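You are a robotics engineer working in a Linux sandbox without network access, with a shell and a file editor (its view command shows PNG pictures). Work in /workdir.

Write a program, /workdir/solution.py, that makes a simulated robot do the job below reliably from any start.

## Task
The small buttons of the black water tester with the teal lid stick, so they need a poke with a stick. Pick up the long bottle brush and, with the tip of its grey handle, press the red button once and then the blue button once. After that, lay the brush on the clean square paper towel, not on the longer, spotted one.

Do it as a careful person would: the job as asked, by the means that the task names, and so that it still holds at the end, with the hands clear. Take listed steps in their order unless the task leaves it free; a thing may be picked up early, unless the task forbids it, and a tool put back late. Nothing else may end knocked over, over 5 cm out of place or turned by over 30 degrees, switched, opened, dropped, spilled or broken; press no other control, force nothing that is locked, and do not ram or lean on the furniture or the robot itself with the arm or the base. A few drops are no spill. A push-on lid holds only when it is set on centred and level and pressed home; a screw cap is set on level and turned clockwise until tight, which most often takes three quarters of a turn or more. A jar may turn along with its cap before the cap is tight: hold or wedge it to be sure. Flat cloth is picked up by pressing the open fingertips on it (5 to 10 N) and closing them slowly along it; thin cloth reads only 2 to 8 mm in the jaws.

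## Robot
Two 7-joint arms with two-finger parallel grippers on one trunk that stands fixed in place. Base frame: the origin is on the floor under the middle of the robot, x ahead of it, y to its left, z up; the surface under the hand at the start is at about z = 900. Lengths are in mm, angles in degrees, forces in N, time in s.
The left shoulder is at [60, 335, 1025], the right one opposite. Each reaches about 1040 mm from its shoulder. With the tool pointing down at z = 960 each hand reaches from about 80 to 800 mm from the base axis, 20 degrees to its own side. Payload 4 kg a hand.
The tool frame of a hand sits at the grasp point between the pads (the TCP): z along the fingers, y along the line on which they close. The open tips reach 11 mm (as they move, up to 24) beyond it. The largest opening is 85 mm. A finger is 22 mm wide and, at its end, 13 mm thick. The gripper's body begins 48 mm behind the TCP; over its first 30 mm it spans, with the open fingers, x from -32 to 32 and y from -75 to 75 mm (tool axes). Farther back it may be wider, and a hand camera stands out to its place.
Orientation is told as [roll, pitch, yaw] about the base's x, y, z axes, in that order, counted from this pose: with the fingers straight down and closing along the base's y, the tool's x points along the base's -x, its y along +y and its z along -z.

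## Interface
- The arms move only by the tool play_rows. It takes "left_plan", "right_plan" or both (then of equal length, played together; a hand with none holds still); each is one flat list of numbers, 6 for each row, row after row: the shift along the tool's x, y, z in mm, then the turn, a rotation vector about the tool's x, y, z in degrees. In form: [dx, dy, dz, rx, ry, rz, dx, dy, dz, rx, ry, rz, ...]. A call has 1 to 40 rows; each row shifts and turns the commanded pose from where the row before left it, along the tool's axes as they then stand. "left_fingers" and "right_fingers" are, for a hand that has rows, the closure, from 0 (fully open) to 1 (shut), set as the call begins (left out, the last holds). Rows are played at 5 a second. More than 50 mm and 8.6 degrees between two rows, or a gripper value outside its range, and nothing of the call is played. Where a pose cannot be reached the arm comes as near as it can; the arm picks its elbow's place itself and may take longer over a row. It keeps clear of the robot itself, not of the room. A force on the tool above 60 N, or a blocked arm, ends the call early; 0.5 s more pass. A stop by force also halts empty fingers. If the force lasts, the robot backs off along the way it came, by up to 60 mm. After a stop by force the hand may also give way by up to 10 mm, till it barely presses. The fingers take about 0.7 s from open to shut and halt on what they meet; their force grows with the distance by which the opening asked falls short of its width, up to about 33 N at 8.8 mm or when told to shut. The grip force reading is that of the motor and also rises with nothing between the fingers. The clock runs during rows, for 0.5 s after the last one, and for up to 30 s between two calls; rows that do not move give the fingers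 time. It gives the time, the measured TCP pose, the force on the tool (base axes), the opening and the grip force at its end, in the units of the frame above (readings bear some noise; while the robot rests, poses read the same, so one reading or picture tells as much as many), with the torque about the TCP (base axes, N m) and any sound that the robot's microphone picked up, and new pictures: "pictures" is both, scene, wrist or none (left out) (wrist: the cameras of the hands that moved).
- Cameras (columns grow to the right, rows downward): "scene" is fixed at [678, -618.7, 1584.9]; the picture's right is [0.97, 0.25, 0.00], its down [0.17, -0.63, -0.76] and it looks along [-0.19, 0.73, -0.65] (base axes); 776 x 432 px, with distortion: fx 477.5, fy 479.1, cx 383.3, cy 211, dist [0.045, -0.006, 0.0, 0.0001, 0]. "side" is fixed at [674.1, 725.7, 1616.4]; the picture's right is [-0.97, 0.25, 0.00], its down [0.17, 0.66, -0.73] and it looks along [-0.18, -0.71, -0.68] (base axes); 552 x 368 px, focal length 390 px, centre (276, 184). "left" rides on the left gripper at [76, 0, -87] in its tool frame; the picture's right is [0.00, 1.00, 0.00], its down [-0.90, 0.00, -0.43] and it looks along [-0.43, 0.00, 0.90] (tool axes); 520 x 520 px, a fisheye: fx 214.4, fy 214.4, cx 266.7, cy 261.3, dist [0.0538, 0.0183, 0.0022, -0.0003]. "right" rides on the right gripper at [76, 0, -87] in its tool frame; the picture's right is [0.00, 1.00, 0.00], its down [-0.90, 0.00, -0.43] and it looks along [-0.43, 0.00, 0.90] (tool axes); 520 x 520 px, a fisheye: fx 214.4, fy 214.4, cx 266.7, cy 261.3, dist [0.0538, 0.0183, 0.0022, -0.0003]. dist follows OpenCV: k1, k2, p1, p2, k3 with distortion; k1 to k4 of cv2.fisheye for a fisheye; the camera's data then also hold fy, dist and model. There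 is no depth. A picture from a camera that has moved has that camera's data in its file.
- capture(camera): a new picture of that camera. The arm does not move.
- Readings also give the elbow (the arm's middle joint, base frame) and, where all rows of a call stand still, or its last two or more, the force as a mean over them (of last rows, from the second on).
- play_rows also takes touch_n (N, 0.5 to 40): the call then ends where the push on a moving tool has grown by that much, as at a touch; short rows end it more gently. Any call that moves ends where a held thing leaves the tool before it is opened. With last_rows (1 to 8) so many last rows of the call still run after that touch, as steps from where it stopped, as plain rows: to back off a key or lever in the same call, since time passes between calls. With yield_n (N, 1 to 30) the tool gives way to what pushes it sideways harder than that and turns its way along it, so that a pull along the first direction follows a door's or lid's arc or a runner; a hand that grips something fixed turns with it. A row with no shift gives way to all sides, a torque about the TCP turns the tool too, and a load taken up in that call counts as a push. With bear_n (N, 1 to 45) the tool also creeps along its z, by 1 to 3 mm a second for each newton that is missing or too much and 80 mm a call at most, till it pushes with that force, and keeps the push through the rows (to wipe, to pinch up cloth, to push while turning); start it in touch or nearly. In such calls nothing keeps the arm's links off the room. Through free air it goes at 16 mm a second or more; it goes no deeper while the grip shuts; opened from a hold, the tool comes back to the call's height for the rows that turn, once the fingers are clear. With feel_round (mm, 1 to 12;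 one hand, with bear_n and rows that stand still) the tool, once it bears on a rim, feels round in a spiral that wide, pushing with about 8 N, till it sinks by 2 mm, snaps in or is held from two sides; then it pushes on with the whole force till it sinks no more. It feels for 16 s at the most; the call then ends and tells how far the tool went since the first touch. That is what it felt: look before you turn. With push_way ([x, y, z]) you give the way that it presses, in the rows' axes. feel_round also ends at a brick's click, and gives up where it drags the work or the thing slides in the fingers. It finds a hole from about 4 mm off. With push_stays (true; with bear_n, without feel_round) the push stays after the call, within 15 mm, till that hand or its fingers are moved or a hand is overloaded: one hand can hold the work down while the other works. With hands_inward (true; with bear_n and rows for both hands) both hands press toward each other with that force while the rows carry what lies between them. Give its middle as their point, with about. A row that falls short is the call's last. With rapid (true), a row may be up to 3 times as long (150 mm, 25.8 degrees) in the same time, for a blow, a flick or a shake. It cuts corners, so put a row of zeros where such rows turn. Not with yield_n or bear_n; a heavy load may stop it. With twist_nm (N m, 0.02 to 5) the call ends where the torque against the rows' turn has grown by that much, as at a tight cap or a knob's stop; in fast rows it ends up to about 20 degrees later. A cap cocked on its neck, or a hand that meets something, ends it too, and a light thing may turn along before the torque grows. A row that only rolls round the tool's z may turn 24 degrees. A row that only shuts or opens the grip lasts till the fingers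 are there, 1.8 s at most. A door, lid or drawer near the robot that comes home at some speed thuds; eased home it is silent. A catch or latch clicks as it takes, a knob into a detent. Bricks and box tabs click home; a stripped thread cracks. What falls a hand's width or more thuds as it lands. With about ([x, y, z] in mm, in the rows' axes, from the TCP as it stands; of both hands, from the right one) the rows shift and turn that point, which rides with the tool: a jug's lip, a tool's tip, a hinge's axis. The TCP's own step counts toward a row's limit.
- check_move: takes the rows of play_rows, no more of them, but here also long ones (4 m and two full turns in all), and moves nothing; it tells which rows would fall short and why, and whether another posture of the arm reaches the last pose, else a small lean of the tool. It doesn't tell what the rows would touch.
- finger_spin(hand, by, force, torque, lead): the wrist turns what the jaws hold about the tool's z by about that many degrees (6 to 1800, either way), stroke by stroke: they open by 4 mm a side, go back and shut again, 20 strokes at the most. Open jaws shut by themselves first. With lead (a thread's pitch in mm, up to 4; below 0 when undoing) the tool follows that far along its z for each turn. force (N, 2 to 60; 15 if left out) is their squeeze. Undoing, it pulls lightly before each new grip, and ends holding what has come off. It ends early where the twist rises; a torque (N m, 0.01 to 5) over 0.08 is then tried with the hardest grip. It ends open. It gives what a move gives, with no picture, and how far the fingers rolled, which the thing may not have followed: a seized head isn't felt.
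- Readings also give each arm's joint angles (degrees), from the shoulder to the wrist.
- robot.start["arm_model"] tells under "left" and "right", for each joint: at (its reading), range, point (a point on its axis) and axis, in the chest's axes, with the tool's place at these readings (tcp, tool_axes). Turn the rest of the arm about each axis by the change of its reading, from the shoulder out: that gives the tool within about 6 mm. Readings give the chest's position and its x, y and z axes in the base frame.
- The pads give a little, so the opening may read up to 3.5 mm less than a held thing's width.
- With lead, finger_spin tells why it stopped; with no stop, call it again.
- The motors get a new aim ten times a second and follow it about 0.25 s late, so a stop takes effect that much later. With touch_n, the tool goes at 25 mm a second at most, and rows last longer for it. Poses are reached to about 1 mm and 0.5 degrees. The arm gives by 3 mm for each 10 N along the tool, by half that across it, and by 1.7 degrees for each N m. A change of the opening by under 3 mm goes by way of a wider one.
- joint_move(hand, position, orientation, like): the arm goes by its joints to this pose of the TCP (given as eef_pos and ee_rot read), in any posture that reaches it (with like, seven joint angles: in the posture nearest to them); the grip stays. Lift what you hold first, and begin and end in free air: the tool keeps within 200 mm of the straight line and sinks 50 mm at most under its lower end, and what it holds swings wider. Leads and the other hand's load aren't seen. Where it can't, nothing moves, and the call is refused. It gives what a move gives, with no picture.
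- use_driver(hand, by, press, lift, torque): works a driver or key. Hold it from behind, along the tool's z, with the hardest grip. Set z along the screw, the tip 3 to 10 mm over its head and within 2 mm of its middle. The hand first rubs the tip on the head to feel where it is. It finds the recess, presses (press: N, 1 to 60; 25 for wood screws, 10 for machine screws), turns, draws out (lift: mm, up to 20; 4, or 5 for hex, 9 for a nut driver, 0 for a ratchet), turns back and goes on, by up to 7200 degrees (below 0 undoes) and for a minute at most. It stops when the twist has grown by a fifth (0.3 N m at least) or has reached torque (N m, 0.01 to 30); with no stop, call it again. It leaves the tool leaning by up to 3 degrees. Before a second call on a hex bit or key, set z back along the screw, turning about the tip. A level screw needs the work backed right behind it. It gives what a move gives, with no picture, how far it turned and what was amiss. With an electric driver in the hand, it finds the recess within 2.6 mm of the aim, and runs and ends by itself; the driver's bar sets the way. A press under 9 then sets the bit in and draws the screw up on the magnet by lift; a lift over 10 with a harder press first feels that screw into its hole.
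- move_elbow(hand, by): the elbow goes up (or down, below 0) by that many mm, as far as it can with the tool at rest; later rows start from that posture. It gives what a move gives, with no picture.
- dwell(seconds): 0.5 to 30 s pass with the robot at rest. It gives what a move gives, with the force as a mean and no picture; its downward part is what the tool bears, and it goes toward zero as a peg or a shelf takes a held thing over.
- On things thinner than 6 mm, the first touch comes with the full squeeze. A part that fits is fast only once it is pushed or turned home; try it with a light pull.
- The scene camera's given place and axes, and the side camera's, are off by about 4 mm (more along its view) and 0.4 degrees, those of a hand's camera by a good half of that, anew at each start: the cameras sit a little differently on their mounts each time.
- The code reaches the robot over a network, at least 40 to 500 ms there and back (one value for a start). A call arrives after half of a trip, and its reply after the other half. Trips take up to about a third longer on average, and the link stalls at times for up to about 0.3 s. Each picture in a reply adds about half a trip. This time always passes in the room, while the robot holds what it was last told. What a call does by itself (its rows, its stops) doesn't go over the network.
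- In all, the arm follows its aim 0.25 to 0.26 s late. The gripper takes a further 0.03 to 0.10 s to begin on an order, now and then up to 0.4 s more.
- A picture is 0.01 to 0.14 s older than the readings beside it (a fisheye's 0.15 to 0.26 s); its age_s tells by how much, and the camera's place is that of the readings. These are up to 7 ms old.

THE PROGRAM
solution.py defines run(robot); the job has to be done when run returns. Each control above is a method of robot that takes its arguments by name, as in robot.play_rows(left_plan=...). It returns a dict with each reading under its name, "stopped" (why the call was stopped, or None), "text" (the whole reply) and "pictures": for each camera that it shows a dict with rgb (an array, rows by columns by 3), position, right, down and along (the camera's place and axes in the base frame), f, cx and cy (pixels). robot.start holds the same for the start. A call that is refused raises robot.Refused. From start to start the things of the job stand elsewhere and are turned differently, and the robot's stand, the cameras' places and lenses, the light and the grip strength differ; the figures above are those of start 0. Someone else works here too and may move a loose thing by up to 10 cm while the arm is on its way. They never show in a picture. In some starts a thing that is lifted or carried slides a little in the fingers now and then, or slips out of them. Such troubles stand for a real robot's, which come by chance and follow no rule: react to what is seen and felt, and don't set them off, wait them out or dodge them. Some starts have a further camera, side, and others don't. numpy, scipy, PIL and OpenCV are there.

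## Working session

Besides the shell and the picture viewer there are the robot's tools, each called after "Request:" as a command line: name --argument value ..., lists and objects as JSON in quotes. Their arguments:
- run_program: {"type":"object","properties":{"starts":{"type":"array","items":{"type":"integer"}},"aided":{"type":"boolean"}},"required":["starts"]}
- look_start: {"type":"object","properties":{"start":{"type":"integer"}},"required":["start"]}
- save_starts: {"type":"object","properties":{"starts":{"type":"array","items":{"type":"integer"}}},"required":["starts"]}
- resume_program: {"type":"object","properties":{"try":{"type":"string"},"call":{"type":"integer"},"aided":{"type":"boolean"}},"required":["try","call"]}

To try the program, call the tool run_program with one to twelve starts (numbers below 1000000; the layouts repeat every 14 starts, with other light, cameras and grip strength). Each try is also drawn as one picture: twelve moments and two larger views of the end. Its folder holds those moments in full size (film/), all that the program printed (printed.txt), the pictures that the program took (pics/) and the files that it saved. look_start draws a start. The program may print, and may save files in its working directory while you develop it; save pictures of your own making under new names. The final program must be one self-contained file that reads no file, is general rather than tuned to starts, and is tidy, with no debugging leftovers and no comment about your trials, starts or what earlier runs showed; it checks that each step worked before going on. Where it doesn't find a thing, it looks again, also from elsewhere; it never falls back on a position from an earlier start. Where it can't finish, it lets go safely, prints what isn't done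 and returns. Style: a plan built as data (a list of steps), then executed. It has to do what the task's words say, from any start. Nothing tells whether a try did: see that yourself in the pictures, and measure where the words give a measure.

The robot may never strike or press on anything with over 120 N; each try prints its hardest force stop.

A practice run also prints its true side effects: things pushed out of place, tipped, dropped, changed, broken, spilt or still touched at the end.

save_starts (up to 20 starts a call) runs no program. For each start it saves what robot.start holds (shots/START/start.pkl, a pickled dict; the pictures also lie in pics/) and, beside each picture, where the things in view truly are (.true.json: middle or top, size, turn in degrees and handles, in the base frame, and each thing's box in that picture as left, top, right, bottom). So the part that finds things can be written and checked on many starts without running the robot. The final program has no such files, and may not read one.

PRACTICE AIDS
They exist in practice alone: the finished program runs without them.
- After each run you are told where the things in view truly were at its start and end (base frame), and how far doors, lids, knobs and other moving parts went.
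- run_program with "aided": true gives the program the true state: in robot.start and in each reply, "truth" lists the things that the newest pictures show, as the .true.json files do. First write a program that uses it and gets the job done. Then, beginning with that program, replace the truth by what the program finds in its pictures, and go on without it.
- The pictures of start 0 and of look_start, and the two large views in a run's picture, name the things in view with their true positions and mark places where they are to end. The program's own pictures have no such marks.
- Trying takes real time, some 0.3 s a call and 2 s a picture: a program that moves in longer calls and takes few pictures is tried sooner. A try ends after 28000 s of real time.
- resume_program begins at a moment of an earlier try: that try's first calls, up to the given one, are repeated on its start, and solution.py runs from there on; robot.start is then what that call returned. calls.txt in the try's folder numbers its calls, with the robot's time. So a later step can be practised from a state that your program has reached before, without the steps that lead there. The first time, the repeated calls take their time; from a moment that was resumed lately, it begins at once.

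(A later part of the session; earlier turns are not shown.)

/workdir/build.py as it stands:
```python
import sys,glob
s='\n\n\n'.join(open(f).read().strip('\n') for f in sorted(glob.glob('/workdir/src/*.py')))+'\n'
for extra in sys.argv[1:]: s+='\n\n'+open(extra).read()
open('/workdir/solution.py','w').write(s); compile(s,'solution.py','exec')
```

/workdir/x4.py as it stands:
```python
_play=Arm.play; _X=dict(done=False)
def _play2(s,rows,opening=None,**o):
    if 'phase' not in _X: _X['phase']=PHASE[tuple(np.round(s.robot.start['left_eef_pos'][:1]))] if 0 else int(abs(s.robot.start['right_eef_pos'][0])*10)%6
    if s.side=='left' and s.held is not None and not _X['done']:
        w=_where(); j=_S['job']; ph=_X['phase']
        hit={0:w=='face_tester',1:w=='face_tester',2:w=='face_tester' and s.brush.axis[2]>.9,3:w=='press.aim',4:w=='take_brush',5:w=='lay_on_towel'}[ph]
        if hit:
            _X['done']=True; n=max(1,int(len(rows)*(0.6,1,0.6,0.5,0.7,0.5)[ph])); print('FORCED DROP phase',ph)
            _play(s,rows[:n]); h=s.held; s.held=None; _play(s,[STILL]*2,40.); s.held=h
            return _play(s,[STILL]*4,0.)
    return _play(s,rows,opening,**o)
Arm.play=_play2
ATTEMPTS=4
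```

```bash
cd /workdir && cat src/a_head.py src/b_view.py src/c_brush.py src/d_things.py
```

```text
"""Press the water tester's red and blue buttons with the bottle brush, then lay it on the clean towel.

The left hand holds the brush by its handle, with the hand camera on the bristles' side. The
right hand serves as a movable camera, and fetches the brush where the left cannot reach it.
Lengths are in mm, angles in degrees, forces in N; places are in the base frame.
"""
from collections.abc import Callable
from contextlib import suppress
from dataclasses import dataclass, replace
from functools import cached_property
from itertools import product

import cv2
import numpy as np
from scipy import ndimage
from scipy.spatial.transform import Rotation

UP = np.array([0.0, 0.0, 1.0])
COUNTER_Z = 900.0
WORK_AREA = ((240.0, 1000.0), (-480.0, 720.0))

# The brush, measured along its axis from the tip of the handle.
HANDLE_PROFILE = ((0, 3, 8, 15, 35, 55, 82, 110), (0, 6.5, 9.7, 11.2, 12, 12, 10.6, 7.5))
HANDLE_FLATNESS = 0.91
HANDLE_LENGTH = 110.0
WIRE_END = 200.0
BRUSH_LENGTH = 330.0
BRISTLE_RADIUS = 30.0
GRIP_AT = 68.0
REST_TIP_HEIGHT = 8.7
REST_SLOPE = 4.8

# The tester and the towel.
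BUTTON_HEIGHT = 69.0
BUTTON_MIDDLE = 2.5
RED_TO_BLUE = 43.0
RED_TO_GREEN = 50.0
RED_TO_LID = (76.0, 83.0, 42.0)
RED_TO_DISPLAY = 78.0
TOWEL_SIDE = 220.0

# The robot. The light strip on an open finger ends at STRIP_END of the tool frame; a handle
# that is gripped on the counter lies GRIP_DEPTH beyond the TCP.
SHOULDER = (60.0, 335.0, 1025.0)
SHOULDER_TO_WRIST = 711.0
WRIST_TO_TCP = 309.5
FULL_OPENING = 85.0
STRIP_END = (11.0, 47.4, -26.5)
GRIP_DEPTH = 13.2

# The motions. A stroke is aimed well past the button, since the arm gives.
RELEASE_OPENING = 47.0
HOVER = 130.0
STROKE = 28.0
RELEASE_STROKE = 42.0
CARRY_Z = 1005.0
CLEAR_Z = 1110.0
LOWEST_ELBOW_Z = 1050.0
ATTEMPTS = 12


class Setback(Exception):
    """A step did not work; it may do so after a fresh look and a fresh grip."""


def unit(vector):
    return vector / np.linalg.norm(vector, axis=-1, keepdims=True)


def wrap(angle):
    return (angle + 180.0) % 360.0 - 180.0


def direction(heading, slope=0.0):
    """Unit vector(s) with this compass heading that rise by slope."""
    heading, slope = np.broadcast_arrays(np.radians(heading), np.radians(slope))
    return np.stack([np.cos(heading) * np.cos(slope), np.sin(heading) * np.cos(slope), np.sin(slope)], -1)


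def heading_of(vector):
    return float(np.degrees(np.arctan2(vector[1], vector[0])))


def ramp(value, zero, one):
    return np.clip((value - zero) / (one - zero), 0.0, 1.0)


def steps(reach, step):
    return np.arange(-reach, reach + step / 2, step)


def plane(area, z, step):
    """Grid of points at height z; rows run along x, columns along y."""
    x, y = np.meshgrid(np.arange(*area[0], step), np.arange(*area[1], step), indexing="ij")
    return np.stack([x, y, np.full_like(x, z)], -1)


def around(point, reach):
    return (point[0] - reach, point[0] + reach), (point[1] - reach, point[1] + reach)


def peak(score, places):
    """The place with the highest score, and that score."""
    cell = np.unravel_index(np.argmax(score), score.shape)
    return places[cell], float(score[cell])


@dataclass
class Spot:
    """A level frame of reference: the top of the red button, or the middle of the towel."""
    origin: np.ndarray
    heading: float
    score: float = 0.0

    def at(self, offset):
        """The place(s) that lie so far ahead, to the left and up."""
        return self.origin + np.asarray(offset) @ np.array([direction(self.heading), direction(self.heading + 90), UP])
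# ---------------------------------------------------------------- pictures

def blur(image, sigma):
    return cv2.GaussianBlur(image, (0, 0), sigma)


def gradient_spread(image, sigma):
    """Strength of the local gradients along their weakest and their strongest direction."""
    dx, dy = (cv2.Sobel(image, cv2.CV_32F, *order) / 8 for order in ((1, 0), (0, 1)))
    xx, xy, yy = (blur(part, sigma) for part in (dx * dx, dx * dy, dy * dy))
    mean, swing = (xx + yy) / 2, np.hypot((xx - yy) / 2, xy)
    return np.sqrt(np.maximum(mean - swing, 0.0)), np.sqrt(mean + swing)


class View:
    """One picture with its camera. For a hand camera, opening tells where the fingers hide it."""

    CAMERA_IN_TOOL = np.array([76.0, 0.0, -87.0])
    CAMERA_AXES_IN_TOOL = np.array([[0.0, 1.0, 0.0], [-0.903, 0.0, -0.429], [-0.429, 0.0, 0.903]])

    def __init__(self, picture, opening=None, mount_offset=(0.0, 0.0, 0.0)):
        self.rgb = np.ascontiguousarray(picture["rgb"], np.uint8)
        self.axes = np.array([picture[name] for name in ("right", "down", "along")], float)
        self.tool_axes = self.axes.T @ self.CAMERA_AXES_IN_TOOL
        self.position = picture["position"] + self.tool_axes @ mount_offset
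        self.focal = np.array([picture["f"], picture.get("fy", picture["f"])], float)
        self.centre = np.array([picture["cx"], picture["cy"]], float)
        self.fisheye = picture.get("model") == "fisheye"
        self.dist = np.array(picture.get("dist", np.zeros(5)), float)
        self.opening = opening

    def _bend(self, radius):
        """Lens model: distance from the picture's centre for an angle (fisheye) or its tangent."""
        k, square = self.dist, radius * radius
        terms = k[:4] if self.fisheye else (k[0], k[1], k[4])
        return radius * np.polyval([*terms[::-1], 1.0], square)

    def project(self, points):
        local = (np.asarray(points) - self.position) @ self.axes.T
        off_axis = np.hypot(local[..., 0], local[..., 1]) + 1e-9
        angle = np.arctan2(off_axis, local[..., 2])
        radius = self._bend(np.minimum(angle, 1.6) if self.fisheye else np.tan(np.minimum(angle, 1.1)))
        return self.centre + self.focal * local[..., :2] * (radius / off_axis)[..., None]

    def _rays(self, pixels):
        """Unit rays through these pixels, in the camera's axes."""
        offset = (np.asarray(pixels, float) - self.centre) / self.focal
        radius = np.linalg.norm(offset, axis=-1, keepdims=True) + 1e-9
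        table = np.linspace(0.0, 1.7, 400)
        angle = np.interp(radius, self._bend(table), table if self.fisheye else np.arctan(table))
        return np.concatenate([offset / radius * np.sin(angle), np.cos(angle)], -1)

    def pixel_size(self, point):
        return float(np.linalg.norm(point - self.position) / self.focal[0])

    def sample(self, image, points):
        """Values of an image of this view at a two-dimensional array of points; 0 outside it."""
        pixels = self.project(points).astype(np.float32)
        return cv2.remap(image, pixels[..., 0], pixels[..., 1], cv2.INTER_LINEAR)

    @cached_property
    def clear(self):
        """1 where the picture shows the room rather than the lens rim or the camera's own hand."""
        clear = np.ones(self.rgb.shape[:2], bool)
        if self.opening is not None:
            rows, columns = np.indices(clear.shape)
            rays = self._rays(np.stack([columns, rows], -1)) @ self.CAMERA_AXES_IN_TOOL
            reach = rays / np.maximum(-rays[..., :1], 1e-3)
            near, far = (self.CAMERA_IN_TOOL + reach * (self.CAMERA_IN_TOOL[0] - x) for x in (12.0, -12.0))
            beside = (np.abs(far[..., 1]) > self.opening / 2 - 2.0) & (np.abs(near[..., 1]) < 80.0)
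            fingers = beside & (near[..., 2] < 22.0 - 1.2 * (np.abs(near[..., 1]) - self.opening / 2 - 18.0).clip(0))
            lens = np.hypot(columns - self.centre[0], rows - self.centre[1]) < 0.49 * len(clear)
            clear = lens & ~fingers & (near[..., 2] > -46.0)
        return clear.astype(np.float32)

    @cached_property
    def tones(self):
        """Log brightness, blueness and greenness; their differences do not depend on the light."""
        red, green, blue = cv2.split(np.log(self.rgb.astype(np.float32) + 8.0))
        return cv2.merge([(red + green + blue) / 3, blue - red, green - (red + blue) / 2])

    @cached_property
    def speckle(self):
        """Log strength of the texture that runs all ways; straight edges and shading have none."""
        return np.log(gradient_spread(self.tones[..., 0], 1.3)[0] + 0.001)

    @cached_property
    def contrast(self):
        """Brightness, blueness, greenness and speckle of each pixel against the counter near it."""
        cues = np.dstack([blur(self.tones, 1.0), self.speckle])
        points = plane(((380.0, 850.0), (-250.0, 500.0)), COUNTER_Z, 10.0)
        seen = self.sample(cues, points)[self.sample(self.clear, points) > 0.99]
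        usual = np.median(seen if len(seen) else cues.reshape(-1, 4), axis=0)
        weight = (np.abs(cues - usual) < (0.35, 0.1, 0.05, 0.8)).all(-1) * self.clear
        total, share = (cv2.blur(cv2.blur(part, (45, 45)), (45, 45))
                        for part in ((cues - usual) * weight[..., None], weight))
        return cues - usual - total / (share[..., None] + 0.01)

    @cached_property
    def grey(self):
        """0 to 1: neither coloured, black nor white."""
        bright, blue, green, _ = cv2.split(self.contrast)
        return (ramp(bright, -1.0, -0.7) * ramp(bright, 0.5, 0.3)
                * ramp(np.abs(blue - 0.08), 0.3, 0.15) * ramp(np.abs(green), 0.1, 0.05)).astype(np.float32)

    @cached_property
    def handle_like(self):
        """0 to 1: smooth, about as bright as the counter and a little bluer."""
        bright, blue, green, speckle = cv2.split(self.contrast)
        grey = (ramp(bright, -0.9, -0.65) * ramp(bright, 0.36, 0.24)
                * ramp(blue, 0.3, 0.22) * ramp(np.abs(green), 0.09, 0.06))
        bluer, smoother = ramp(blue, 0.005, 0.04), ramp(speckle, -0.15, -0.7)
        return (self.clear * grey * (bluer + smoother + 2 * bluer * smoother) / 4).astype(np.float32)

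    @cached_property
    def bare(self):
        """0 to 1: looks like the counter, a soft shadow on it or white paper."""
        bright, blue, green, _ = cv2.split(blur(self.contrast, 1.0))
        colourless = ramp(np.abs(blue), 0.1, 0.05) + ramp(bright, 0.15, 0.3) * ramp(np.abs(blue), 0.22, 0.15)
        return (self.clear * ramp(bright, -0.6, -0.35) * np.minimum(colourless, 1.0)
                * ramp(np.abs(green), 0.06, 0.035)).astype(np.float32)

    @cached_property
    def paper(self):
        """0 to 1: white, even in a shadow, and smooth."""
        bright, blue, green, speckle = cv2.split(self.contrast)
        white = ramp(bright, -0.1, 0.08) * ramp(np.abs(blue), 0.25, 0.18) * ramp(np.abs(green), 0.08, 0.05)
        return (self.clear * white * ramp(speckle, -0.3, -0.9)).astype(np.float32)


def mount_offset(view):
    """How far a hand camera sits from its nominal place, told by the light strips on the open fingers."""
    strip = blur(np.pad(np.ones((48, 20), np.float32), ((0, 12), (10, 10))), 2.0)
    ends = []
    for side in (-1, 1):
        y, z = np.meshgrid(side * STRIP_END[1] + steps(14.0, 0.25), STRIP_END[2] + np.arange(22.0, -13.0, -0.25))
        from_camera = np.dstack([np.full_like(y, STRIP_END[0]), y, z]) - view.CAMERA_IN_TOOL
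        image = view.sample(view.tones, view.position + from_camera @ view.tool_axes.T)[..., 0]
        end, match = peak(cv2.matchTemplate(image, strip, cv2.TM_CCOEFF_NORMED), from_camera[48:, 20:])
        if match < 0.8:
            return np.zeros(3)
        ends.append(end)
    scale = 2 * STRIP_END[1] / (ends[1][1] - ends[0][1])
    return (STRIP_END[0], 0.0, STRIP_END[2]) - scale * np.mean(ends, 0) - view.CAMERA_IN_TOOL
# ---------------------------------------------------------------- finding the brush

@dataclass
class Brush:
    """The handle's tip, the unit axis from there to the bristles, and how well a picture fitted."""
    tip: np.ndarray
    axis: np.ndarray
    score: float = 0.0

    def at(self, length):
        return self.tip + length * self.axis

    @property
    def heading(self):
        return heading_of(self.axis)

    @property
    def middle(self):
        return self.at(BRUSH_LENGTH / 2)


def lying(point, length, heading):
    """A brush at rest on the counter with the part at this length over the point."""
    axis = direction(heading, REST_SLOPE)
    tip = point - length * axis
    return Brush(np.array([tip[0], tip[1], COUNTER_Z + REST_TIP_HEIGHT]), axis)


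def outline_pieces(flatness):
    """Short pieces of the handle's outline as (length, offset) points, just inside and outside."""
    inner, outer = [], []
    for side in (-1, 1):
        for start in np.arange(12.0, 100.0, 16.0):
            length = np.linspace(start + 1, start + 15, 6)
            radius = flatness * np.interp(length, *HANDLE_PROFILE)
            inner.append(np.c_[length, side * (radius - 1.8)])
            outer.append(np.c_[length, side * (radius + 1.8)])
        angle = np.radians(np.linspace(8, 65, 6))
        rim = np.c_[-np.cos(angle), side * flatness * np.sin(angle)]
        inner.append((10.0, 0.0) + 8.0 * rim)
        outer.append((10.0, 0.0) + 12.0 * rim)
        offset = side * flatness * np.linspace(3.5, 6.5, 6)
        inner.append(np.c_[np.full(6, HANDLE_LENGTH - 3), offset])
        outer.append(np.c_[np.full(6, HANDLE_LENGTH + 3), offset])
    return np.array([inner, outer])


def lattice(lengths, offsets):
    return np.stack(np.meshgrid(lengths, offsets, indexing="ij"), -1)


TOP_OUTLINE, SIDE_OUTLINE = outline_pieces(1.0), outline_pieces(HANDLE_FLATNESS)
WIRE = lattice(np.linspace(HANDLE_LENGTH + 6, WIRE_END - 4, 32), (-6.0, -1.3, 0.0, 1.3, 6.0))
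CORE = lattice(np.linspace(18, 100, 12), (-5.0, 0.0, 5.0))
FLANKS = lattice(np.linspace(18, 100, 12), (-21.0, -16.0, 16.0, 21.0))
BESIDE_FINGERS = lattice(np.r_[np.linspace(4, 49, 12), np.linspace(88, 106, 8)], (-3.0, 0.0, 3.0))
HELD_WEIGHTS = np.tile([1.0, 1.0, 0.5, 0.0, 0.5, 1.0, 2.0, 2.0], 2) / 16
TONE_WEIGHTS = np.array([1.0, 2.0, 2.0], np.float32)


class Guesses:
    """Many guesses at the brush's pose, rated together against one view."""

    def __init__(self, view, tips, axes):
        self.view, self.tips, self.axes = view, tips, axes
        self.across = unit(np.cross(axes, tips - view.position))

    def read(self, image, marks):
        """Image values at (length, offset) marks, offsets being taken across the line of sight."""
        flat = marks.reshape(-1, 2)
        points = self.tips[:, None] + flat[:, :1] * self.axes[:, None] + flat[:, 1:] * self.across[:, None]
        return self.view.sample(image, points).reshape(len(points), *marks.shape[:-1], -1)

    def edges(self, outline):
        """0 to 1 for each piece of the outline."""
        inner, outer = np.moveaxis(self.read(self.view.tones, outline).mean(3), 1, 0)
        seen = self.read(self.view.clear, outline[1, :, 3])[..., 0]
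        return seen * np.tanh(np.linalg.norm((inner - outer) * TONE_WEIGHTS, axis=-1) / 0.2)

    def wire(self):
        """0 to 1: a thin line that differs from both its sides."""
        profile = self.read(self.view.tones, WIRE).reshape(len(self.tips), 4, -1, 5, 3).mean(2) * TONE_WEIGHTS
        left, right = (np.linalg.norm(profile[:, :, 1:4] - profile[:, :, [side]], axis=-1) for side in (0, 4))
        seen = self.read(self.view.clear, WIRE[4::8, 2])[..., 0]
        return (seen * np.tanh(np.minimum(left, right).mean(-1) / 0.15)).mean(1)

    def body(self):
        """Up to 1: handle-like inside the outline and not beside it."""
        core, flanks = (self.read(self.view.handle_like, marks).mean((1, 2, 3)) for marks in (CORE, FLANKS))
        return core - flanks

    def best(self, scores, tolerance=1e-6):
        """The mean of the guesses that score within about tolerance of the top."""
        weights = np.exp((scores - scores.max()) / tolerance)
        return Brush(np.average(self.tips, 0, weights), unit(weights @ self.axes), float(scores.max()))


def fit_lying(view, brush):
    """The best fitting pose on the counter near a guess."""
    for grid in ((steps(40.0, 4.0), steps(15.0, 3.0), steps(8.0, 2.0)),
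                 (steps(3.0, 1.0), steps(2.0, 1.0), steps(1.5, 0.5))):
        along, aside, turned = (part.ravel() for part in np.meshgrid(*grid))
        axes = direction(brush.heading + turned, REST_SLOPE)
        grips = (brush.at(GRIP_AT) + along[:, None] * direction(brush.heading)
                 + aside[:, None] * direction(brush.heading + 90))
        guesses = Guesses(view, grips - GRIP_AT * axes, axes)
        brush = guesses.best(0.45 * guesses.body() + 0.35 * guesses.edges(TOP_OUTLINE).mean(1) + 0.2 * guesses.wire())
    return brush


def fit_held(view, brush, closing_axis):
    """The best fitting pose near a guess, for a brush that can only slide and turn between the pads."""
    for *grid, tolerance in ((steps(24.0, 3.0), steps(10.5, 1.5), steps(18.0, 2.0), 1e-6),
                             (steps(5.0, 0.5), steps(2.5, 0.5), steps(2.0, 0.5), 0.02)):
        along, aside, turned = (part.reshape(-1, 1) for part in np.meshgrid(*grid))
        across = np.cross(closing_axis, brush.axis)
        axes = np.cos(np.radians(turned)) * brush.axis + np.sin(np.radians(turned)) * across
        guesses = Guesses(view, brush.at(GRIP_AT) + along * brush.axis + aside * across - GRIP_AT * axes, axes)
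        grey = guesses.read(view.grey, BESIDE_FINGERS).mean((1, 2, 3))
        shape = 0.75 * guesses.edges(SIDE_OUTLINE) @ HELD_WEIGHTS + 0.25 * guesses.wire()
        brush = guesses.best(grey * shape, tolerance)
    return brush


def bristle_map(view, area):
    """0 to 1 on a 2 mm grid: colourless, and coarser than the counter in all directions."""
    points = plane(area, COUNTER_Z + BRISTLE_RADIUS, 2.0)
    seen = view.sample(view.clear, points) > 0.99
    weakest, strongest = gradient_spread(blur(view.sample(view.tones, points)[..., 0], 1.1), 3.0)
    coarse = np.log(weakest + 0.0005)
    filled = np.where(seen, coarse, np.median(coarse[seen]) if seen.any() else 0.0)
    usual = cv2.resize(ndimage.percentile_filter(filled[::6, ::6], 40, 15), coarse.shape[::-1])
    bright, blue, green, _ = cv2.split(np.abs(blur(view.sample(view.contrast, points), 2.5)))
    colourless = ramp(bright, 0.55, 0.4) * ramp(blue, 0.1, 0.06) * ramp(green, 0.05, 0.03)
    return seen * colourless * ramp(coarse - usual, 0.2, 0.7) * ramp(weakest / (strongest + 1e-6), 0.3, 0.5)


def merged_maps(views, area):
    """How handle-like, bristle-like and bare the area looks from above, on a 4 mm grid."""
    low, high = (plane(area, COUNTER_Z + height, 4.0) for height in (13.0, BRISTLE_RADIUS))
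    totals = sum(np.dstack([view.sample(view.handle_like, low), bristle_map(view, area)[::2, ::2],
                            view.sample(view.bare, low)]) for view in views)
    counts = sum(np.dstack([view.sample(view.clear, points) for points in (low, high, low)]) for view in views)
    return (totals / np.maximum(counts, 1.0)).astype(np.float32)


def band_mean(image, first, last, inner, outer):
    """For a handle's tip at each cell of a 4 mm grid: the mean between two lengths and two offsets."""
    offset = np.abs(steps(40.0, 4.0))[None]
    across = (offset >= inner) & (offset <= outer)
    bands = cv2.blur(cv2.filter2D(image, -1, across / across.sum()), (1, (last - first) // 4))
    return np.roll(bands, -((first + last) // 8), axis=0)


def turned_maps(maps, area, headings):
    """For each heading: places on a 4 mm grid whose rows run that way, and the maps' values there."""
    corner, size = np.min(area, 1), np.ptp(area, 1)
    grid = plane(around((0.0, 0.0), np.linalg.norm(size) / 2), 0.0, 4.0)
    for heading in headings:
        places = Spot(np.append(corner + size / 2, COUNTER_Z), heading).at(grid)
        cells = ((places[..., :2] - corner) / 4.0).astype(np.float32)
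        yield heading, places, cv2.remap(maps, cells[..., 1], cells[..., 0], cv2.INTER_LINEAR)


def spot_brush(views, area=WORK_AREA):
    """The pose with most of a handle, on bare ground, and of bristles in line with it."""
    found = []
    for heading, tips, maps in turned_maps(merged_maps(views, area), area, np.arange(-180.0, 180.0, 5.0)):
        handle, bristles, bare = cv2.split(maps)
        bar = (band_mean(handle, 10, 100, 0, 6) - 1.5 * band_mean(handle, 10, 100, 18, 30)).clip(0)
        tuft = (band_mean(bristles, 205, 315, 0, 22) - band_mean(bristles, 120, 190, 0, 22) / 2).clip(0)
        tip, score = peak((bar + 0.3 * tuft + 3 * bar * tuft) * band_mean(bare, 0, 180, 18, 38) ** 2, tips)
        found.append(replace(lying(tip, 0.0, heading), score=score))
    return max(found, key=lambda brush: brush.score)


# ---------------------------------------------------------------- finding the tester and the towel

def colour_shares(view, points):
    """How red, blue, green and teal these points look, each from 0 to 1."""
    _, blue, green, _ = cv2.split(view.sample(view.contrast, points))
    return view.sample(view.clear, points) * np.array([ramp(blue, -0.1, -0.3) * ramp(green, -0.06, -0.16),
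                                                       ramp(blue, 0.35, 0.55) * ramp(green, 0.14, 0.08),
                                                       ramp(green, 0.08, 0.22) * ramp(blue, 0.55, 0.4),
                                                       ramp(green, 0.06, 0.13) * ramp(blue, 0.35, 0.5)])


def button_sized_blobs(share, points):
    """Middles of the patches of one colour on a 1 mm grid."""
    mask = cv2.morphologyEx(np.uint8(share > 0.5), cv2.MORPH_CLOSE, np.ones((5, 5), np.uint8))
    mask = cv2.morphologyEx(mask, cv2.MORPH_OPEN, np.ones((11, 11), np.uint8))
    hulls = [cv2.moments(cv2.convexHull(outline))
             for outline in cv2.findContours(mask, cv2.RETR_EXTERNAL, cv2.CHAIN_APPROX_SIMPLE)[0]]
    return [points[round(hull["m01"] / hull["m00"]), round(hull["m10"] / hull["m00"])]
            for hull in hulls if 250.0 < hull["m00"] < 1600.0]


def button_rows(view, area):
    """Places where a blue, a red and a green button stand in a row, spaced as on the tester."""
    points = plane(area, COUNTER_Z + BUTTON_HEIGHT - BUTTON_MIDDLE, 1.0)
    for blobs in product(*(button_sized_blobs(share, points) for share in colour_shares(view, points)[:3])):
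        heading = heading_of(blobs[1] - blobs[2]) - 90
        reds = np.array(blobs) - np.outer((0.0, RED_TO_BLUE, -RED_TO_GREEN), direction(heading + 90))
        if np.linalg.norm(reds - reds.mean(0), axis=1).max() < 4.0:
            yield Spot(reds.mean(0) + BUTTON_MIDDLE * UP, heading, view.pixel_size(reds[0]) ** -2)


def find_tester(views, area=WORK_AREA):
    """The row of buttons with a teal lid behind it, as the mean over the views; None if unseen."""
    lid = plane(around(RED_TO_LID, 24.0), RED_TO_LID[2], 4.0)
    rows = [row for view in views for row in button_rows(view, area)
            if any(colour_shares(other, row.at(lid))[3].mean() > 0.25 for other in views)]
    if not rows:
        return None
    best = max(rows, key=lambda row: row.score)
    rows = [row for row in rows if np.linalg.norm(row.origin - best.origin) < 30.0]
    weights = [row.score for row in rows]
    return Spot(np.average([row.origin for row in rows], 0, weights),
                heading_of(np.average([direction(row.heading) for row in rows], 0, weights)))


def display_text(view, tester):
    """Where the tester's display is lit, on a 1 mm grid."""
    aside, height = np.meshgrid(np.arange(-66.0, 22.0), np.arange(2.0, 30.0))
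    display = tester.at(np.dstack([np.full_like(aside, RED_TO_DISPLAY), aside, height]))
    bright, blue, _, _ = cv2.split(view.sample(view.contrast, display))
    return (bright > -0.2) & (blue > 0.2)


def find_towel(views, area=WORK_AREA):
    """The square of unspotted paper that ends on all four sides; None if unseen."""
    points = plane(area, COUNTER_Z, 4.0)
    seen = sum(view.sample(view.clear, points) for view in views)
    paper = sum(view.sample(view.paper, points) for view in views) / np.maximum(seen, 1.0)
    side, found = round(TOWEL_SIDE / 4), []
    for heading, places, share in turned_maps(paper, area, steps(45.0, 3.0)):
        margins = [np.roll(cv2.blur(share, size), way * (side // 2 + 5), axis)
                   for axis, size in enumerate(((side, 7), (7, side))) for way in (-1, 1)]
        middle, score = peak(cv2.blur(share, (side, side)) - np.max(margins, 0), places)
        found.append(Spot(middle, heading, score))
    towel = max(found, key=lambda spot: spot.score)
    return towel if towel.score > 0.6 else None
```

```bash
cd /workdir && cat src/f_arm.py
```

```text
# ---------------------------------------------------------------- the arms

STILL = [0.0] * 6


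@dataclass
class Pose:
    """The TCP's place, the heading of the camera's side, and how far the fingers rise toward it."""
    position: np.ndarray
    heading: float
    pitch: float

    @property
    def axes(self):
        turn = Rotation.from_euler("ZY", [self.heading, -self.pitch], degrees=True)
        return turn.as_matrix() @ np.diag([1.0, -1.0, -1.0])

    def backed(self, distance):
        return replace(self, position=self.position - distance * self.axes[:, 2])

    def raised(self, height):
        return replace(self, position=self.position + height * UP)


class Arm:
    """One arm. Its heading is counted on past 180, so that it tells how the wrist is wound."""

    LEVEL_TOOL = np.diag([-1.0, 1.0, -1.0])

    def __init__(self, call, side, start):
        self.call, self.side, self.held = call, side, None
        self.outward = 1.0 if side == "left" else -1.0
        self.shoulder = np.multiply(SHOULDER, (1.0, self.outward, 1.0))
        self.read(start, -180.0 * self.outward)
        self.mount_offset = mount_offset(View(start["pictures"][side]))

    def read(self, reply, expected_heading):
        self.opening, self.elbow_z = reply[self.side + "_gripper_width"], reply[self.side + "_elbow"][2]
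        turn = Rotation.from_euler("xyz", reply[self.side + "_ee_rot"], degrees=True)
        self.axes = turn.as_matrix() @ self.LEVEL_TOOL
        self.pose = Pose(np.array(reply[self.side + "_eef_pos"], float),
                         expected_heading + wrap(heading_of(self.axes[:, 1]) + 90 - expected_heading),
                         float(np.degrees(np.arctan2(self.axes[2, 0], -self.axes[2, 2]))))

    def look(self):
        return View(self.call("capture", camera=self.side)["pictures"][self.side], self.opening, self.mount_offset)

    def rows_through(self, goals, pace, turn=7.5):
        """Rows of at most pace mm and turn degrees that lead from here through the goals."""
        position, axes, start, rows = self.pose.position, self.axes, self.pose, []
        for goal in goals:
            shift = goal.position - start.position
            swing, tilt = goal.heading - start.heading, goal.pitch - start.pitch
            count = int(max(np.linalg.norm(shift) / pace, np.hypot(swing, tilt) / turn)) + 1
            for part in np.arange(1, count + 1) / count:
                pose = Pose(start.position + part * shift, start.heading + part * swing, start.pitch + part * tilt)
                rotation = Rotation.from_matrix(axes.T @ pose.axes).as_rotvec(degrees=True)
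                rows.append([*(pose.position - position) @ axes, *rotation])
                position, axes = pose.position, pose.axes
            start = goal
        return rows

    def play(self, rows, opening=None, **options):
        """Play rows, 20 a call; False if they were stopped."""
        if opening is not None:
            options[self.side + "_fingers"] = 1.0 - opening / FULL_OPENING
        for first in range(0, len(rows), 20):
            plan = np.ravel(rows[first:first + 20]).tolist()
            if self.call("play_rows", **{self.side + "_plan": plan}, **options)["stopped"]:
                return False
        return True

    def move(self, *goals, pace=40.0, opening=None):
        """Go through the goals in free air and come to rest, with the elbow well above the counter."""
        played = self.play(self.rows_through(goals, pace) + [STILL], opening)
        if not played or np.linalg.norm(self.pose.position - goals[-1].position) > 12.0:
            raise Setback(f"the {self.side} arm did not get to its goal")
        if self.elbow_z < LOWEST_ELBOW_Z:
            self.call("move_elbow", hand=self.side, by=LOWEST_ELBOW_Z + 80.0 - self.elbow_z)

    def feel(self, goal, pace, force):
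        """Go toward the goal till the tool touches something; gives the distance that is left."""
        self.play(self.rows_through([goal], pace), touch_n=force)
        return np.linalg.norm(self.pose.position - goal.position)

    def jab(self, rise):
        """Go straight up, or down, in a single row."""
        self.play([[*rise * self.axes[2], 0.0, 0.0, 0.0], STILL, STILL])

    def park(self):
        self.move(Pose(np.array([330.0, 20.0 + 500.0 * self.outward, 1200.0]), -45.0 * self.outward, 45.0))

    def set_opening(self, opening):
        self.play([STILL] * 5, opening)

    def unwind_to(self, pose):
        """Go to a pose by the joints, into the posture with the elbow up and the wrist unwound."""
        orientation = Rotation.from_matrix(pose.axes @ self.LEVEL_TOOL).as_euler("xyz", degrees=True)
        reply = self.call("joint_move", hand=self.side, position=pose.position.tolist(),
                          orientation=orientation.tolist(), like=[19, -7, 0, 96, 0, 71, -9])
        self.read(reply, pose.heading)
        self.move(pose, opening=FULL_OPENING)

    def withdraw(self):
        """Open an empty hand and take it up and toward the shoulder."""
        if self.opening < RELEASE_OPENING - 5.0:
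            self.set_opening(RELEASE_OPENING)
        height = max(CLEAR_Z - self.pose.position[2], 0.0)
        way = UP + 0.5 * unit((self.shoulder - self.pose.position) * (1.0, 1.0, 0.0))
        self.play(self.rows_through([self.pose.raised(height / 4),
                                     replace(self.pose, position=self.pose.position + height * way)], 30.0))

    def reaches(self, grip):
        """Whether a grip and the way to it are in reach, with some room to lift."""
        wrists = [grip.backed(WRIST_TO_TCP).raised(70.0), grip.backed(WRIST_TO_TCP + HOVER)]
        if max(np.linalg.norm(wrist.position - self.shoulder) for wrist in wrists) > SHOULDER_TO_WRIST:
            return False
        plan = np.ravel(self.rows_through([grip.backed(HOVER + 15.0), grip], 100.0, 25.0)).tolist()
        return "every row is in reach" in self.call("check_move", **{self.side + "_plan": plan})["text"]

    def grip_for(self, brush, tilts):
        """A pose with one of these tilts for gripping the lying brush that this arm reaches, or None."""
        for extra_turn, tilt in product((0.0, 360.0, -360.0), tilts):
            grip = grip_pose(brush, brush.heading, tilt)
            neutral = heading_of(grip.backed(WRIST_TO_TCP).position - self.shoulder) + 10.0 * self.outward
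            grip.heading = neutral + wrap(grip.heading - neutral) + extra_turn
            if abs(grip.heading - neutral) < 210.0 and self.reaches(grip):
                return grip
        return None

    @property
    def grips_handle(self):
        return 13.0 < self.opening < 30.0

    @property
    def brush(self):
        """Where the held brush is now."""
        return Brush(self.pose.position + self.axes @ self.held.tip, self.axes @ self.held.axis)

    def hold(self, brush):
        """Note how the brush sits in the hand; the pads keep it in the plane between them."""
        in_plane = self.axes * (1.0, 0.0, 1.0)
        self.held = Brush((brush.tip - self.pose.position) @ in_plane, unit(brush.axis @ in_plane))

    def posing(self, length, point, heading, slope):
        """The pose that puts the held brush's part at this length on the point."""
        lean = np.degrees(np.arctan2(-self.held.axis[2], self.held.axis[0]))
        pose = Pose(point, heading, slope - lean)
        return replace(pose, position=point - pose.axes @ self.held.at(length))


def grip_pose(brush, near_heading, tilt):
    """The pose that takes a lying brush's handle between the fingertips, leaning toward the bristles."""
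    pose = Pose(brush.at(GRIP_AT), near_heading + wrap(brush.heading - near_heading), -tilt)
    return pose.backed(GRIP_DEPTH / np.cos(np.radians(tilt)))


def carry_pose(place, heading, pitch):
    """The pose that carries the brush's middle over a place, clear of what stands on the counter."""
    position = place - (BRUSH_LENGTH / 2 - GRIP_AT) * direction(heading)
    return Pose(np.array([position[0], position[1], CARRY_Z]), heading, pitch)
```

```bash
cd /workdir && cat src/g_job.py
```

```text
# ---------------------------------------------------------------- the job

# Pairs of poses (left, right) from which the hand cameras search the counter, tried in turn.
LOOKOUTS = [[Pose(np.array(position), heading, pitch) for position, heading, pitch in pair] for pair in (
    (((370.0, 200.0, 1170.0), 0.0, 30.0), ((370.0, -200.0, 1170.0), 15.0, 30.0)),
    (((450.0, 430.0, 1190.0), -25.0, 30.0), ((440.0, 0.0, 1170.0), 10.0, 25.0)),
    (((440.0, 60.0, 1170.0), -10.0, 35.0), ((400.0, -380.0, 1190.0), 30.0, 25.0)),
)]

# Leaning toward the bristles, the hand stays above the tester when the brush is upright.
WORKING_TILTS = (16.0, 24.0, 8.0, 30.0)
FETCHING_TILTS = (16.0, 0.0, 30.0, -15.0, -30.0)

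# Places and headings in the tester's frame. The brush is stood up pointing past the tester, so
# that it would not fall on the buttons.
BUTTONS = {"red": (0.0, 0.0, 0.0), "blue": (0.0, RED_TO_BLUE, 0.0)}
OPEN_COUNTER = (-265.0, 15.0, -BUTTON_HEIGHT)
HANDOVER = (-320.0, 0.0, -BUTTON_HEIGHT)
TIP_STANDS = (-255.0, 160.0, -30.0)
TIP_PASSES = (-110.0, 60.0, 35.0)
CAMERA_WATCHES = (-100.0, -145.0, 85.0)
STAND_HEADING = -55.0
PRESS_HEADING = -42.0
WATCH_HEADING = 48.0


class Job:
    """What is known of the room, and the actions that the plan's steps are made of."""

    def __init__(self, robot):
        self.robot = robot
        self.left, self.right = self.arms = [Arm(self.call, side, robot.start) for side in ("left", "right")]
        self.brush = self.tester = self.towel = None
        self.clicks, self.done = 0, set()

    def call(self, control, **arguments):
        """Use one of the robot's controls, take in its readings, and see that a held brush is still there."""
        reply = getattr(self.robot, control)(**arguments)
        self.clicks += (reply.get("heard") or "").count("click")
        if "left_eef_pos" in reply:
            for arm in self.arms:
                arm.read(reply, arm.pose.heading)
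        for arm in self.arms:
            if arm.held is not None and not arm.grips_handle:
                arm.held = None
                raise Setback("the brush slipped out of the fingers")
        return reply

    def look(self):
        """A view from each camera: left hand, right hand, then the fixed ones."""
        fixed = [name for name in self.robot.start["pictures"] if name not in ("left", "right")]
        return ([arm.look() for arm in self.arms]
                + [View(self.call("capture", camera=name)["pictures"][name]) for name in fixed])

    def views_from_lookouts(self):
        """The pictures taken so far, after each further pair of lookouts."""
        views = []
        for poses in LOOKOUTS:
            inward = [arm.outward * (arm.pose.position - pose.position)[1] for arm, pose in zip(self.arms, poses)]
            for index in np.argsort(inward):
                self.arms[index].unwind_to(poses[index])
            views += self.look()
            yield views

    def survey(self):
        """Find the tester, the clean towel and the brush."""
        for views in self.views_from_lookouts():
            tester, towel, self.brush = find_tester(views), find_towel(views), spot_brush(views)
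            self.tester, self.towel = tester or self.tester, towel or self.towel
            if tester and towel and self.brush.score > 1.15:
                return
        seen = {"tester": self.tester, "clean towel": self.towel, "brush": self.brush.score > 0.5}
        if not all(seen.values()):
            raise Setback("cannot find the " + " and the ".join(name for name in seen if not seen[name]))

    def take_brush(self):
        """Pick the brush up with the left hand, and bring it over the open counter."""
        self.right.park()
        grip = self.left.grip_for(self.brush, WORKING_TILTS)
        if grip is None:
            self.fetch_brush()
            self.survey()
            self.right.park()
            grip = self.left.grip_for(self.brush, WORKING_TILTS)
        if grip is None:
            raise Setback("the left hand cannot reach the brush")
        self.pick_up(self.left, grip)
        self.left.move(carry_pose(self.tester.at(OPEN_COUNTER), grip.heading, grip.pitch), self.ready(), pace=30.0)

    def fetch_brush(self):
        """With any grip that reaches it, lay the brush crosswise between the robot and the tester."""
        place = self.tester.at(HANDOVER) * (1.0, 0.0, 1.0)
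        for index in np.argsort([np.linalg.norm(self.brush.middle - arm.shoulder) for arm in self.arms]):
            arm, other = self.arms[index], self.arms[1 - index]
            other.park()
            arm.unwind_to(LOOKOUTS[0][index])
            grip = arm.grip_for(self.brush, FETCHING_TILTS)
            if grip is not None:
                self.pick_up(arm, grip)
                heading = -70.0 * arm.outward
                arm.move(carry_pose(place, grip.heading, grip.pitch), carry_pose(place, heading, grip.pitch), pace=30.0)
                self.set_down(arm, place, heading)
                return
        raise Setback("the brush is out of reach")

    def track_brush(self, arm, tolerance):
        """See with a hand's camera that the brush still lies where it did, and refine its pose."""
        seen = fit_lying(arm.look(), self.brush)
        shift = seen.at(GRIP_AT) - self.brush.at(GRIP_AT)
        moved = np.abs([shift @ direction(self.brush.heading + turn) for turn in (0.0, 90.0)])
        if seen.score < 0.45 or np.any(moved > tolerance):
            raise Setback("the brush is not where it was seen")
        self.brush = seen

    def pick_up(self, arm, grip):
        """Close in on the handle, looking again at each stage; grip it and lift it."""
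        arm.move(grip.backed(HOVER))
        self.track_brush(arm, (35.0, 16.0))
        grip = grip_pose(self.brush, grip.heading, -grip.pitch)
        arm.move(grip.backed(55.0), pace=20.0, opening=63.0)
        self.track_brush(arm, (16.0, 7.0))
        grip = grip_pose(self.brush, grip.heading, -grip.pitch)
        if arm.feel(grip, 15.0, 6.0) > 6.0:
            raise Setback("something is in the way of the fingers")
        self.track_brush(arm, (16.0, 7.0))
        arm.set_opening(0.0)
        if not arm.grips_handle:
            raise Setback("the fingers missed the handle")
        arm.hold(self.brush)
        arm.move(arm.pose.raised(30.0), pace=12.0)

    def set_down(self, arm, place, heading):
        """Lower the brush, with its middle over a place, till it touches; let go and withdraw."""
        rest = arm.posing(0.0, lying(place, BRUSH_LENGTH / 2, heading).tip, heading, REST_SLOPE)
        arm.move(rest.raised(35.0), pace=25.0)
        arm.feel(rest.raised(-5.0), 2.5, 3.0)
        arm.held = None
        arm.withdraw()

    def ready(self):
        """The left hand's pose over the open counter, with the bristles turned away from the tester."""
        return carry_pose(self.tester.at(OPEN_COUNTER), self.tester.heading + STAND_HEADING, 0.0)

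    def pointing(self, offset, heading=PRESS_HEADING):
        """The left hand's pose with the brush upright and its tip at this place of the tester."""
        pose = self.left.posing(0.0, self.tester.at(offset), self.tester.heading + heading, 90.0)
        if not 35.0 < pose.pitch < 93.0:
            raise Setback("the brush has turned too far in the fingers")
        return pose

    def face_tester(self):
        """Turn the brush upright over the open counter, locate the buttons from close by and go toward them."""
        self.left.move(self.pointing(TIP_STANDS, STAND_HEADING))
        for height in (0.0, 30.0):
            watching = Pose(self.tester.at(CAMERA_WATCHES), self.tester.heading + WATCH_HEADING, 73.0)
            self.right.move(watching.raised(height))
            seen = find_tester([self.right.look()], around(self.tester.origin, 200.0))
            if seen:
                self.tester = seen
                self.left.move(self.pointing(TIP_PASSES))
                return
        raise Setback("the buttons are not where they were seen")

    def aim(self, button, height):
        """Bring the tip to this height over a button; gives the right hand's view of it there."""
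        place = np.add(BUTTONS[button], height * UP)
        for slack in (2.0, 2.5, 3.0, 4.0, 6.0):
            self.left.move(self.pointing(place), pace=25.0)
            view = self.right.look()
            seen = fit_held(view, self.left.brush, self.left.axes[:, 1])
            if seen.score < 0.6:
                raise Setback("the handle is not seen over the button")
            self.left.hold(seen)
            miss = self.left.brush.tip - self.tester.at(place)
            if np.linalg.norm(miss * (1.0, 1.0, 2.0)) < slack + height / 5:
                return view
        raise Setback("the tip does not stay over the button")

    def press(self, button):
        """One brisk stroke from close by, repeated only if nothing clicked and the display stayed the same."""
        clicks = self.clicks
        try:
            text = display_text(self.aim(button, 30.0), self.tester)
            for _ in range(3):
                self.aim(button, 2.0)
                if self.clicks == clicks:
                    self.left.jab(-STROKE)
                self.left.jab(RELEASE_STROKE)
                if np.count_nonzero(display_text(self.right.look(), self.tester) ^ text) > 60:
                    self.done.add(button)
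                    return
                if self.clicks > clicks:
                    print(f"The {button} button clicked, but the display did not change.")
                    return
            raise Setback(f"the {button} button does not respond")
        finally:
            if self.clicks > clicks:
                self.done.add(button)

    def lay_on_towel(self):
        """Lay the brush along the towel's diagonal, as it is longer than the towel's side."""
        if self.left.brush.axis[2] > 0.7:
            self.left.move(self.pointing(TIP_PASSES), self.pointing(TIP_STANDS, STAND_HEADING))
        for _ in range(3):
            self.left.move(carry_pose(self.towel.origin, self.towel.heading - 45.0, 0.0))
            self.right.move(Pose(self.towel.origin + (-140.0, -290.0, 200.0), 60.0, 55.0))
            towel = find_towel([self.right.look()], around(self.towel.origin, 320.0))
            if towel is None:
                raise Setback("the clean towel is not where it was seen")
            moved, self.towel = np.linalg.norm(towel.origin - self.towel.origin), towel
            if moved < 20.0:
                break
        self.set_down(self.left, self.towel.origin, self.towel.heading - 45.0)

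    def check_towel(self):
        """With the hands clear, see that the brush lies on the towel."""
        area = around(self.towel.origin, 300.0)
        for views in self.views_from_lookouts():
            brush, towel = spot_brush(views, area), find_towel(views, area) or self.towel
            if brush.score > 0.5:
                break
        if brush.score <= 0.5 or np.linalg.norm((brush.middle - towel.origin)[:2]) > 45.0:
            raise Setback("the brush is not on the towel")
        self.done.add("towel")

    def let_go(self):
        """Put the brush, if it is still held, on the open counter, and withdraw both hands."""
        with suppress(Setback, self.robot.Refused):
            if self.left.held is not None:
                self.right.park()
                self.left.move(self.left.pose.raised(20.0), self.ready())
        for arm in self.arms:
            with suppress(Setback, self.robot.Refused):
                if arm.held is not None:
                    self.set_down(arm, arm.brush.middle, arm.pose.heading)
            with suppress(Setback, self.robot.Refused):
                if arm.held is None:
                    arm.withdraw()


# ---------------------------------------------------------------- the plan

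@dataclass
class Step:
    """An action, and the goal for whose sake it is done; once that is reached, the step is skipped."""
    goal: str
    action: Callable
    arguments: tuple = ()


GOALS = {"red": "press the red button",
         "blue": "press the blue button",
         "towel": "lay the brush on the clean towel"}

PLAN = [
    Step("towel", Job.survey),
    Step("towel", Job.take_brush),
    Step("blue", Job.face_tester),
    Step("red", Job.press, ("red",)),
    Step("blue", Job.press, ("blue",)),
    Step("towel", Job.lay_on_towel),
    Step("towel", Job.check_towel),
]


def run(robot):
    job = Job(robot)
    for _ in range(ATTEMPTS):
        try:
            for step in PLAN:
                if step.goal not in job.done:
                    step.action(job, *step.arguments)
            print("Done: both buttons are pressed and the brush lies on the clean towel.")
            if job.clicks > len(BUTTONS):
                print("There were more clicks than buttons: one may have been pressed twice.")
            return
        except (Setback, robot.Refused) as setback:
            print(f"Setback: {setback}.")
            job.let_go()
    print("Not done: " + "; ".join(text for goal, text in GOALS.items() if goal not in job.done) + ".")
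```

```bash
cd /workdir && sed -i "s/PHASE\[tuple(np.round(s.robot.start\['left_eef_pos'\]\[:1\]))\] if 0 else int(abs(s.robot.start/int(abs(_S['job'].robot.start/" x4.py && head -4 x4.py && python build.py shim.py x4.py && cp -r src src_bak3
```

```text
_play=Arm.play; _X=dict(done=False)
def _play2(s,rows,opening=None,**o):
    if 'phase' not in _X: _X['phase']=int(abs(_S['job'].robot.start['right_eef_pos'][0])*10)%6
    if s.side=='left' and s.held is not None and not _X['done']:
```

Request:
run_program --starts '[148]' --aided true

```text
start 148: the program ran to its end; ended at 162 s after 75 calls; force stops 0; side effects: none; picture: runs/037_start148/film.png
truly, at the start (base frame, mm): bottle brush middle [570.0, 185.0, 932.0], turned 11.0 degrees; power button middle [880.0, 105.0, 966.0], slid to -0.0 (shut 0.0, open 3.0); zero button middle [880.0, 148.0, 966.0], slid to -0.0 (shut 0.0, open 3.0); spare paper towel middle [550.0, 400.0, 900.0]
truly, at the end (base frame, mm): bottle brush middle [568.0, 184.0, 932.0], turned 8.0 degrees; power button middle [880.0, 105.0, 966.0], slid to -0.0 (shut 0.0, open 3.0); zero button middle [880.0, 148.0, 966.0], slid to -0.0 (shut 0.0, open 3.0); spare paper towel middle [550.0, 400.0, 900.0]
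truly, parts that move: power button slides from 0 (shut) to 3 (open) mm: -0 at the start, -0 to -0 on the way, -0 at the end; zero button slides from 0 (shut) to 3 (open) mm: -0 at the start, -0 to -0 on the way, -0 at the end; read button slides from 0 (shut) to 3 (open) mm: -0 at the start, -0 to -0 on the way, -0 at the end; photometer lid turns from 0 (shut) to 88 (open) degrees: -0 at the start, -0 to -0 on the way, -0 at the end; top right test bench drawer slides from 0 (shut) to 655 (open) mm: 0 at the start, 0 to 0 on the way, 0 at the end; right test bench cupboard door turns from 0 (shut) to 94 (open) degrees: 0 at the start, 0 to 0 on the way, 0 at the end
Setback: the brush slipped out of the fingers.
Setback: the brush is not where it was seen.
Setback: the brush is not where it was seen.
Setback: the brush is not where it was seen.
Not done: press the red button; press the blue button; lay the brush on the clean towel.
```

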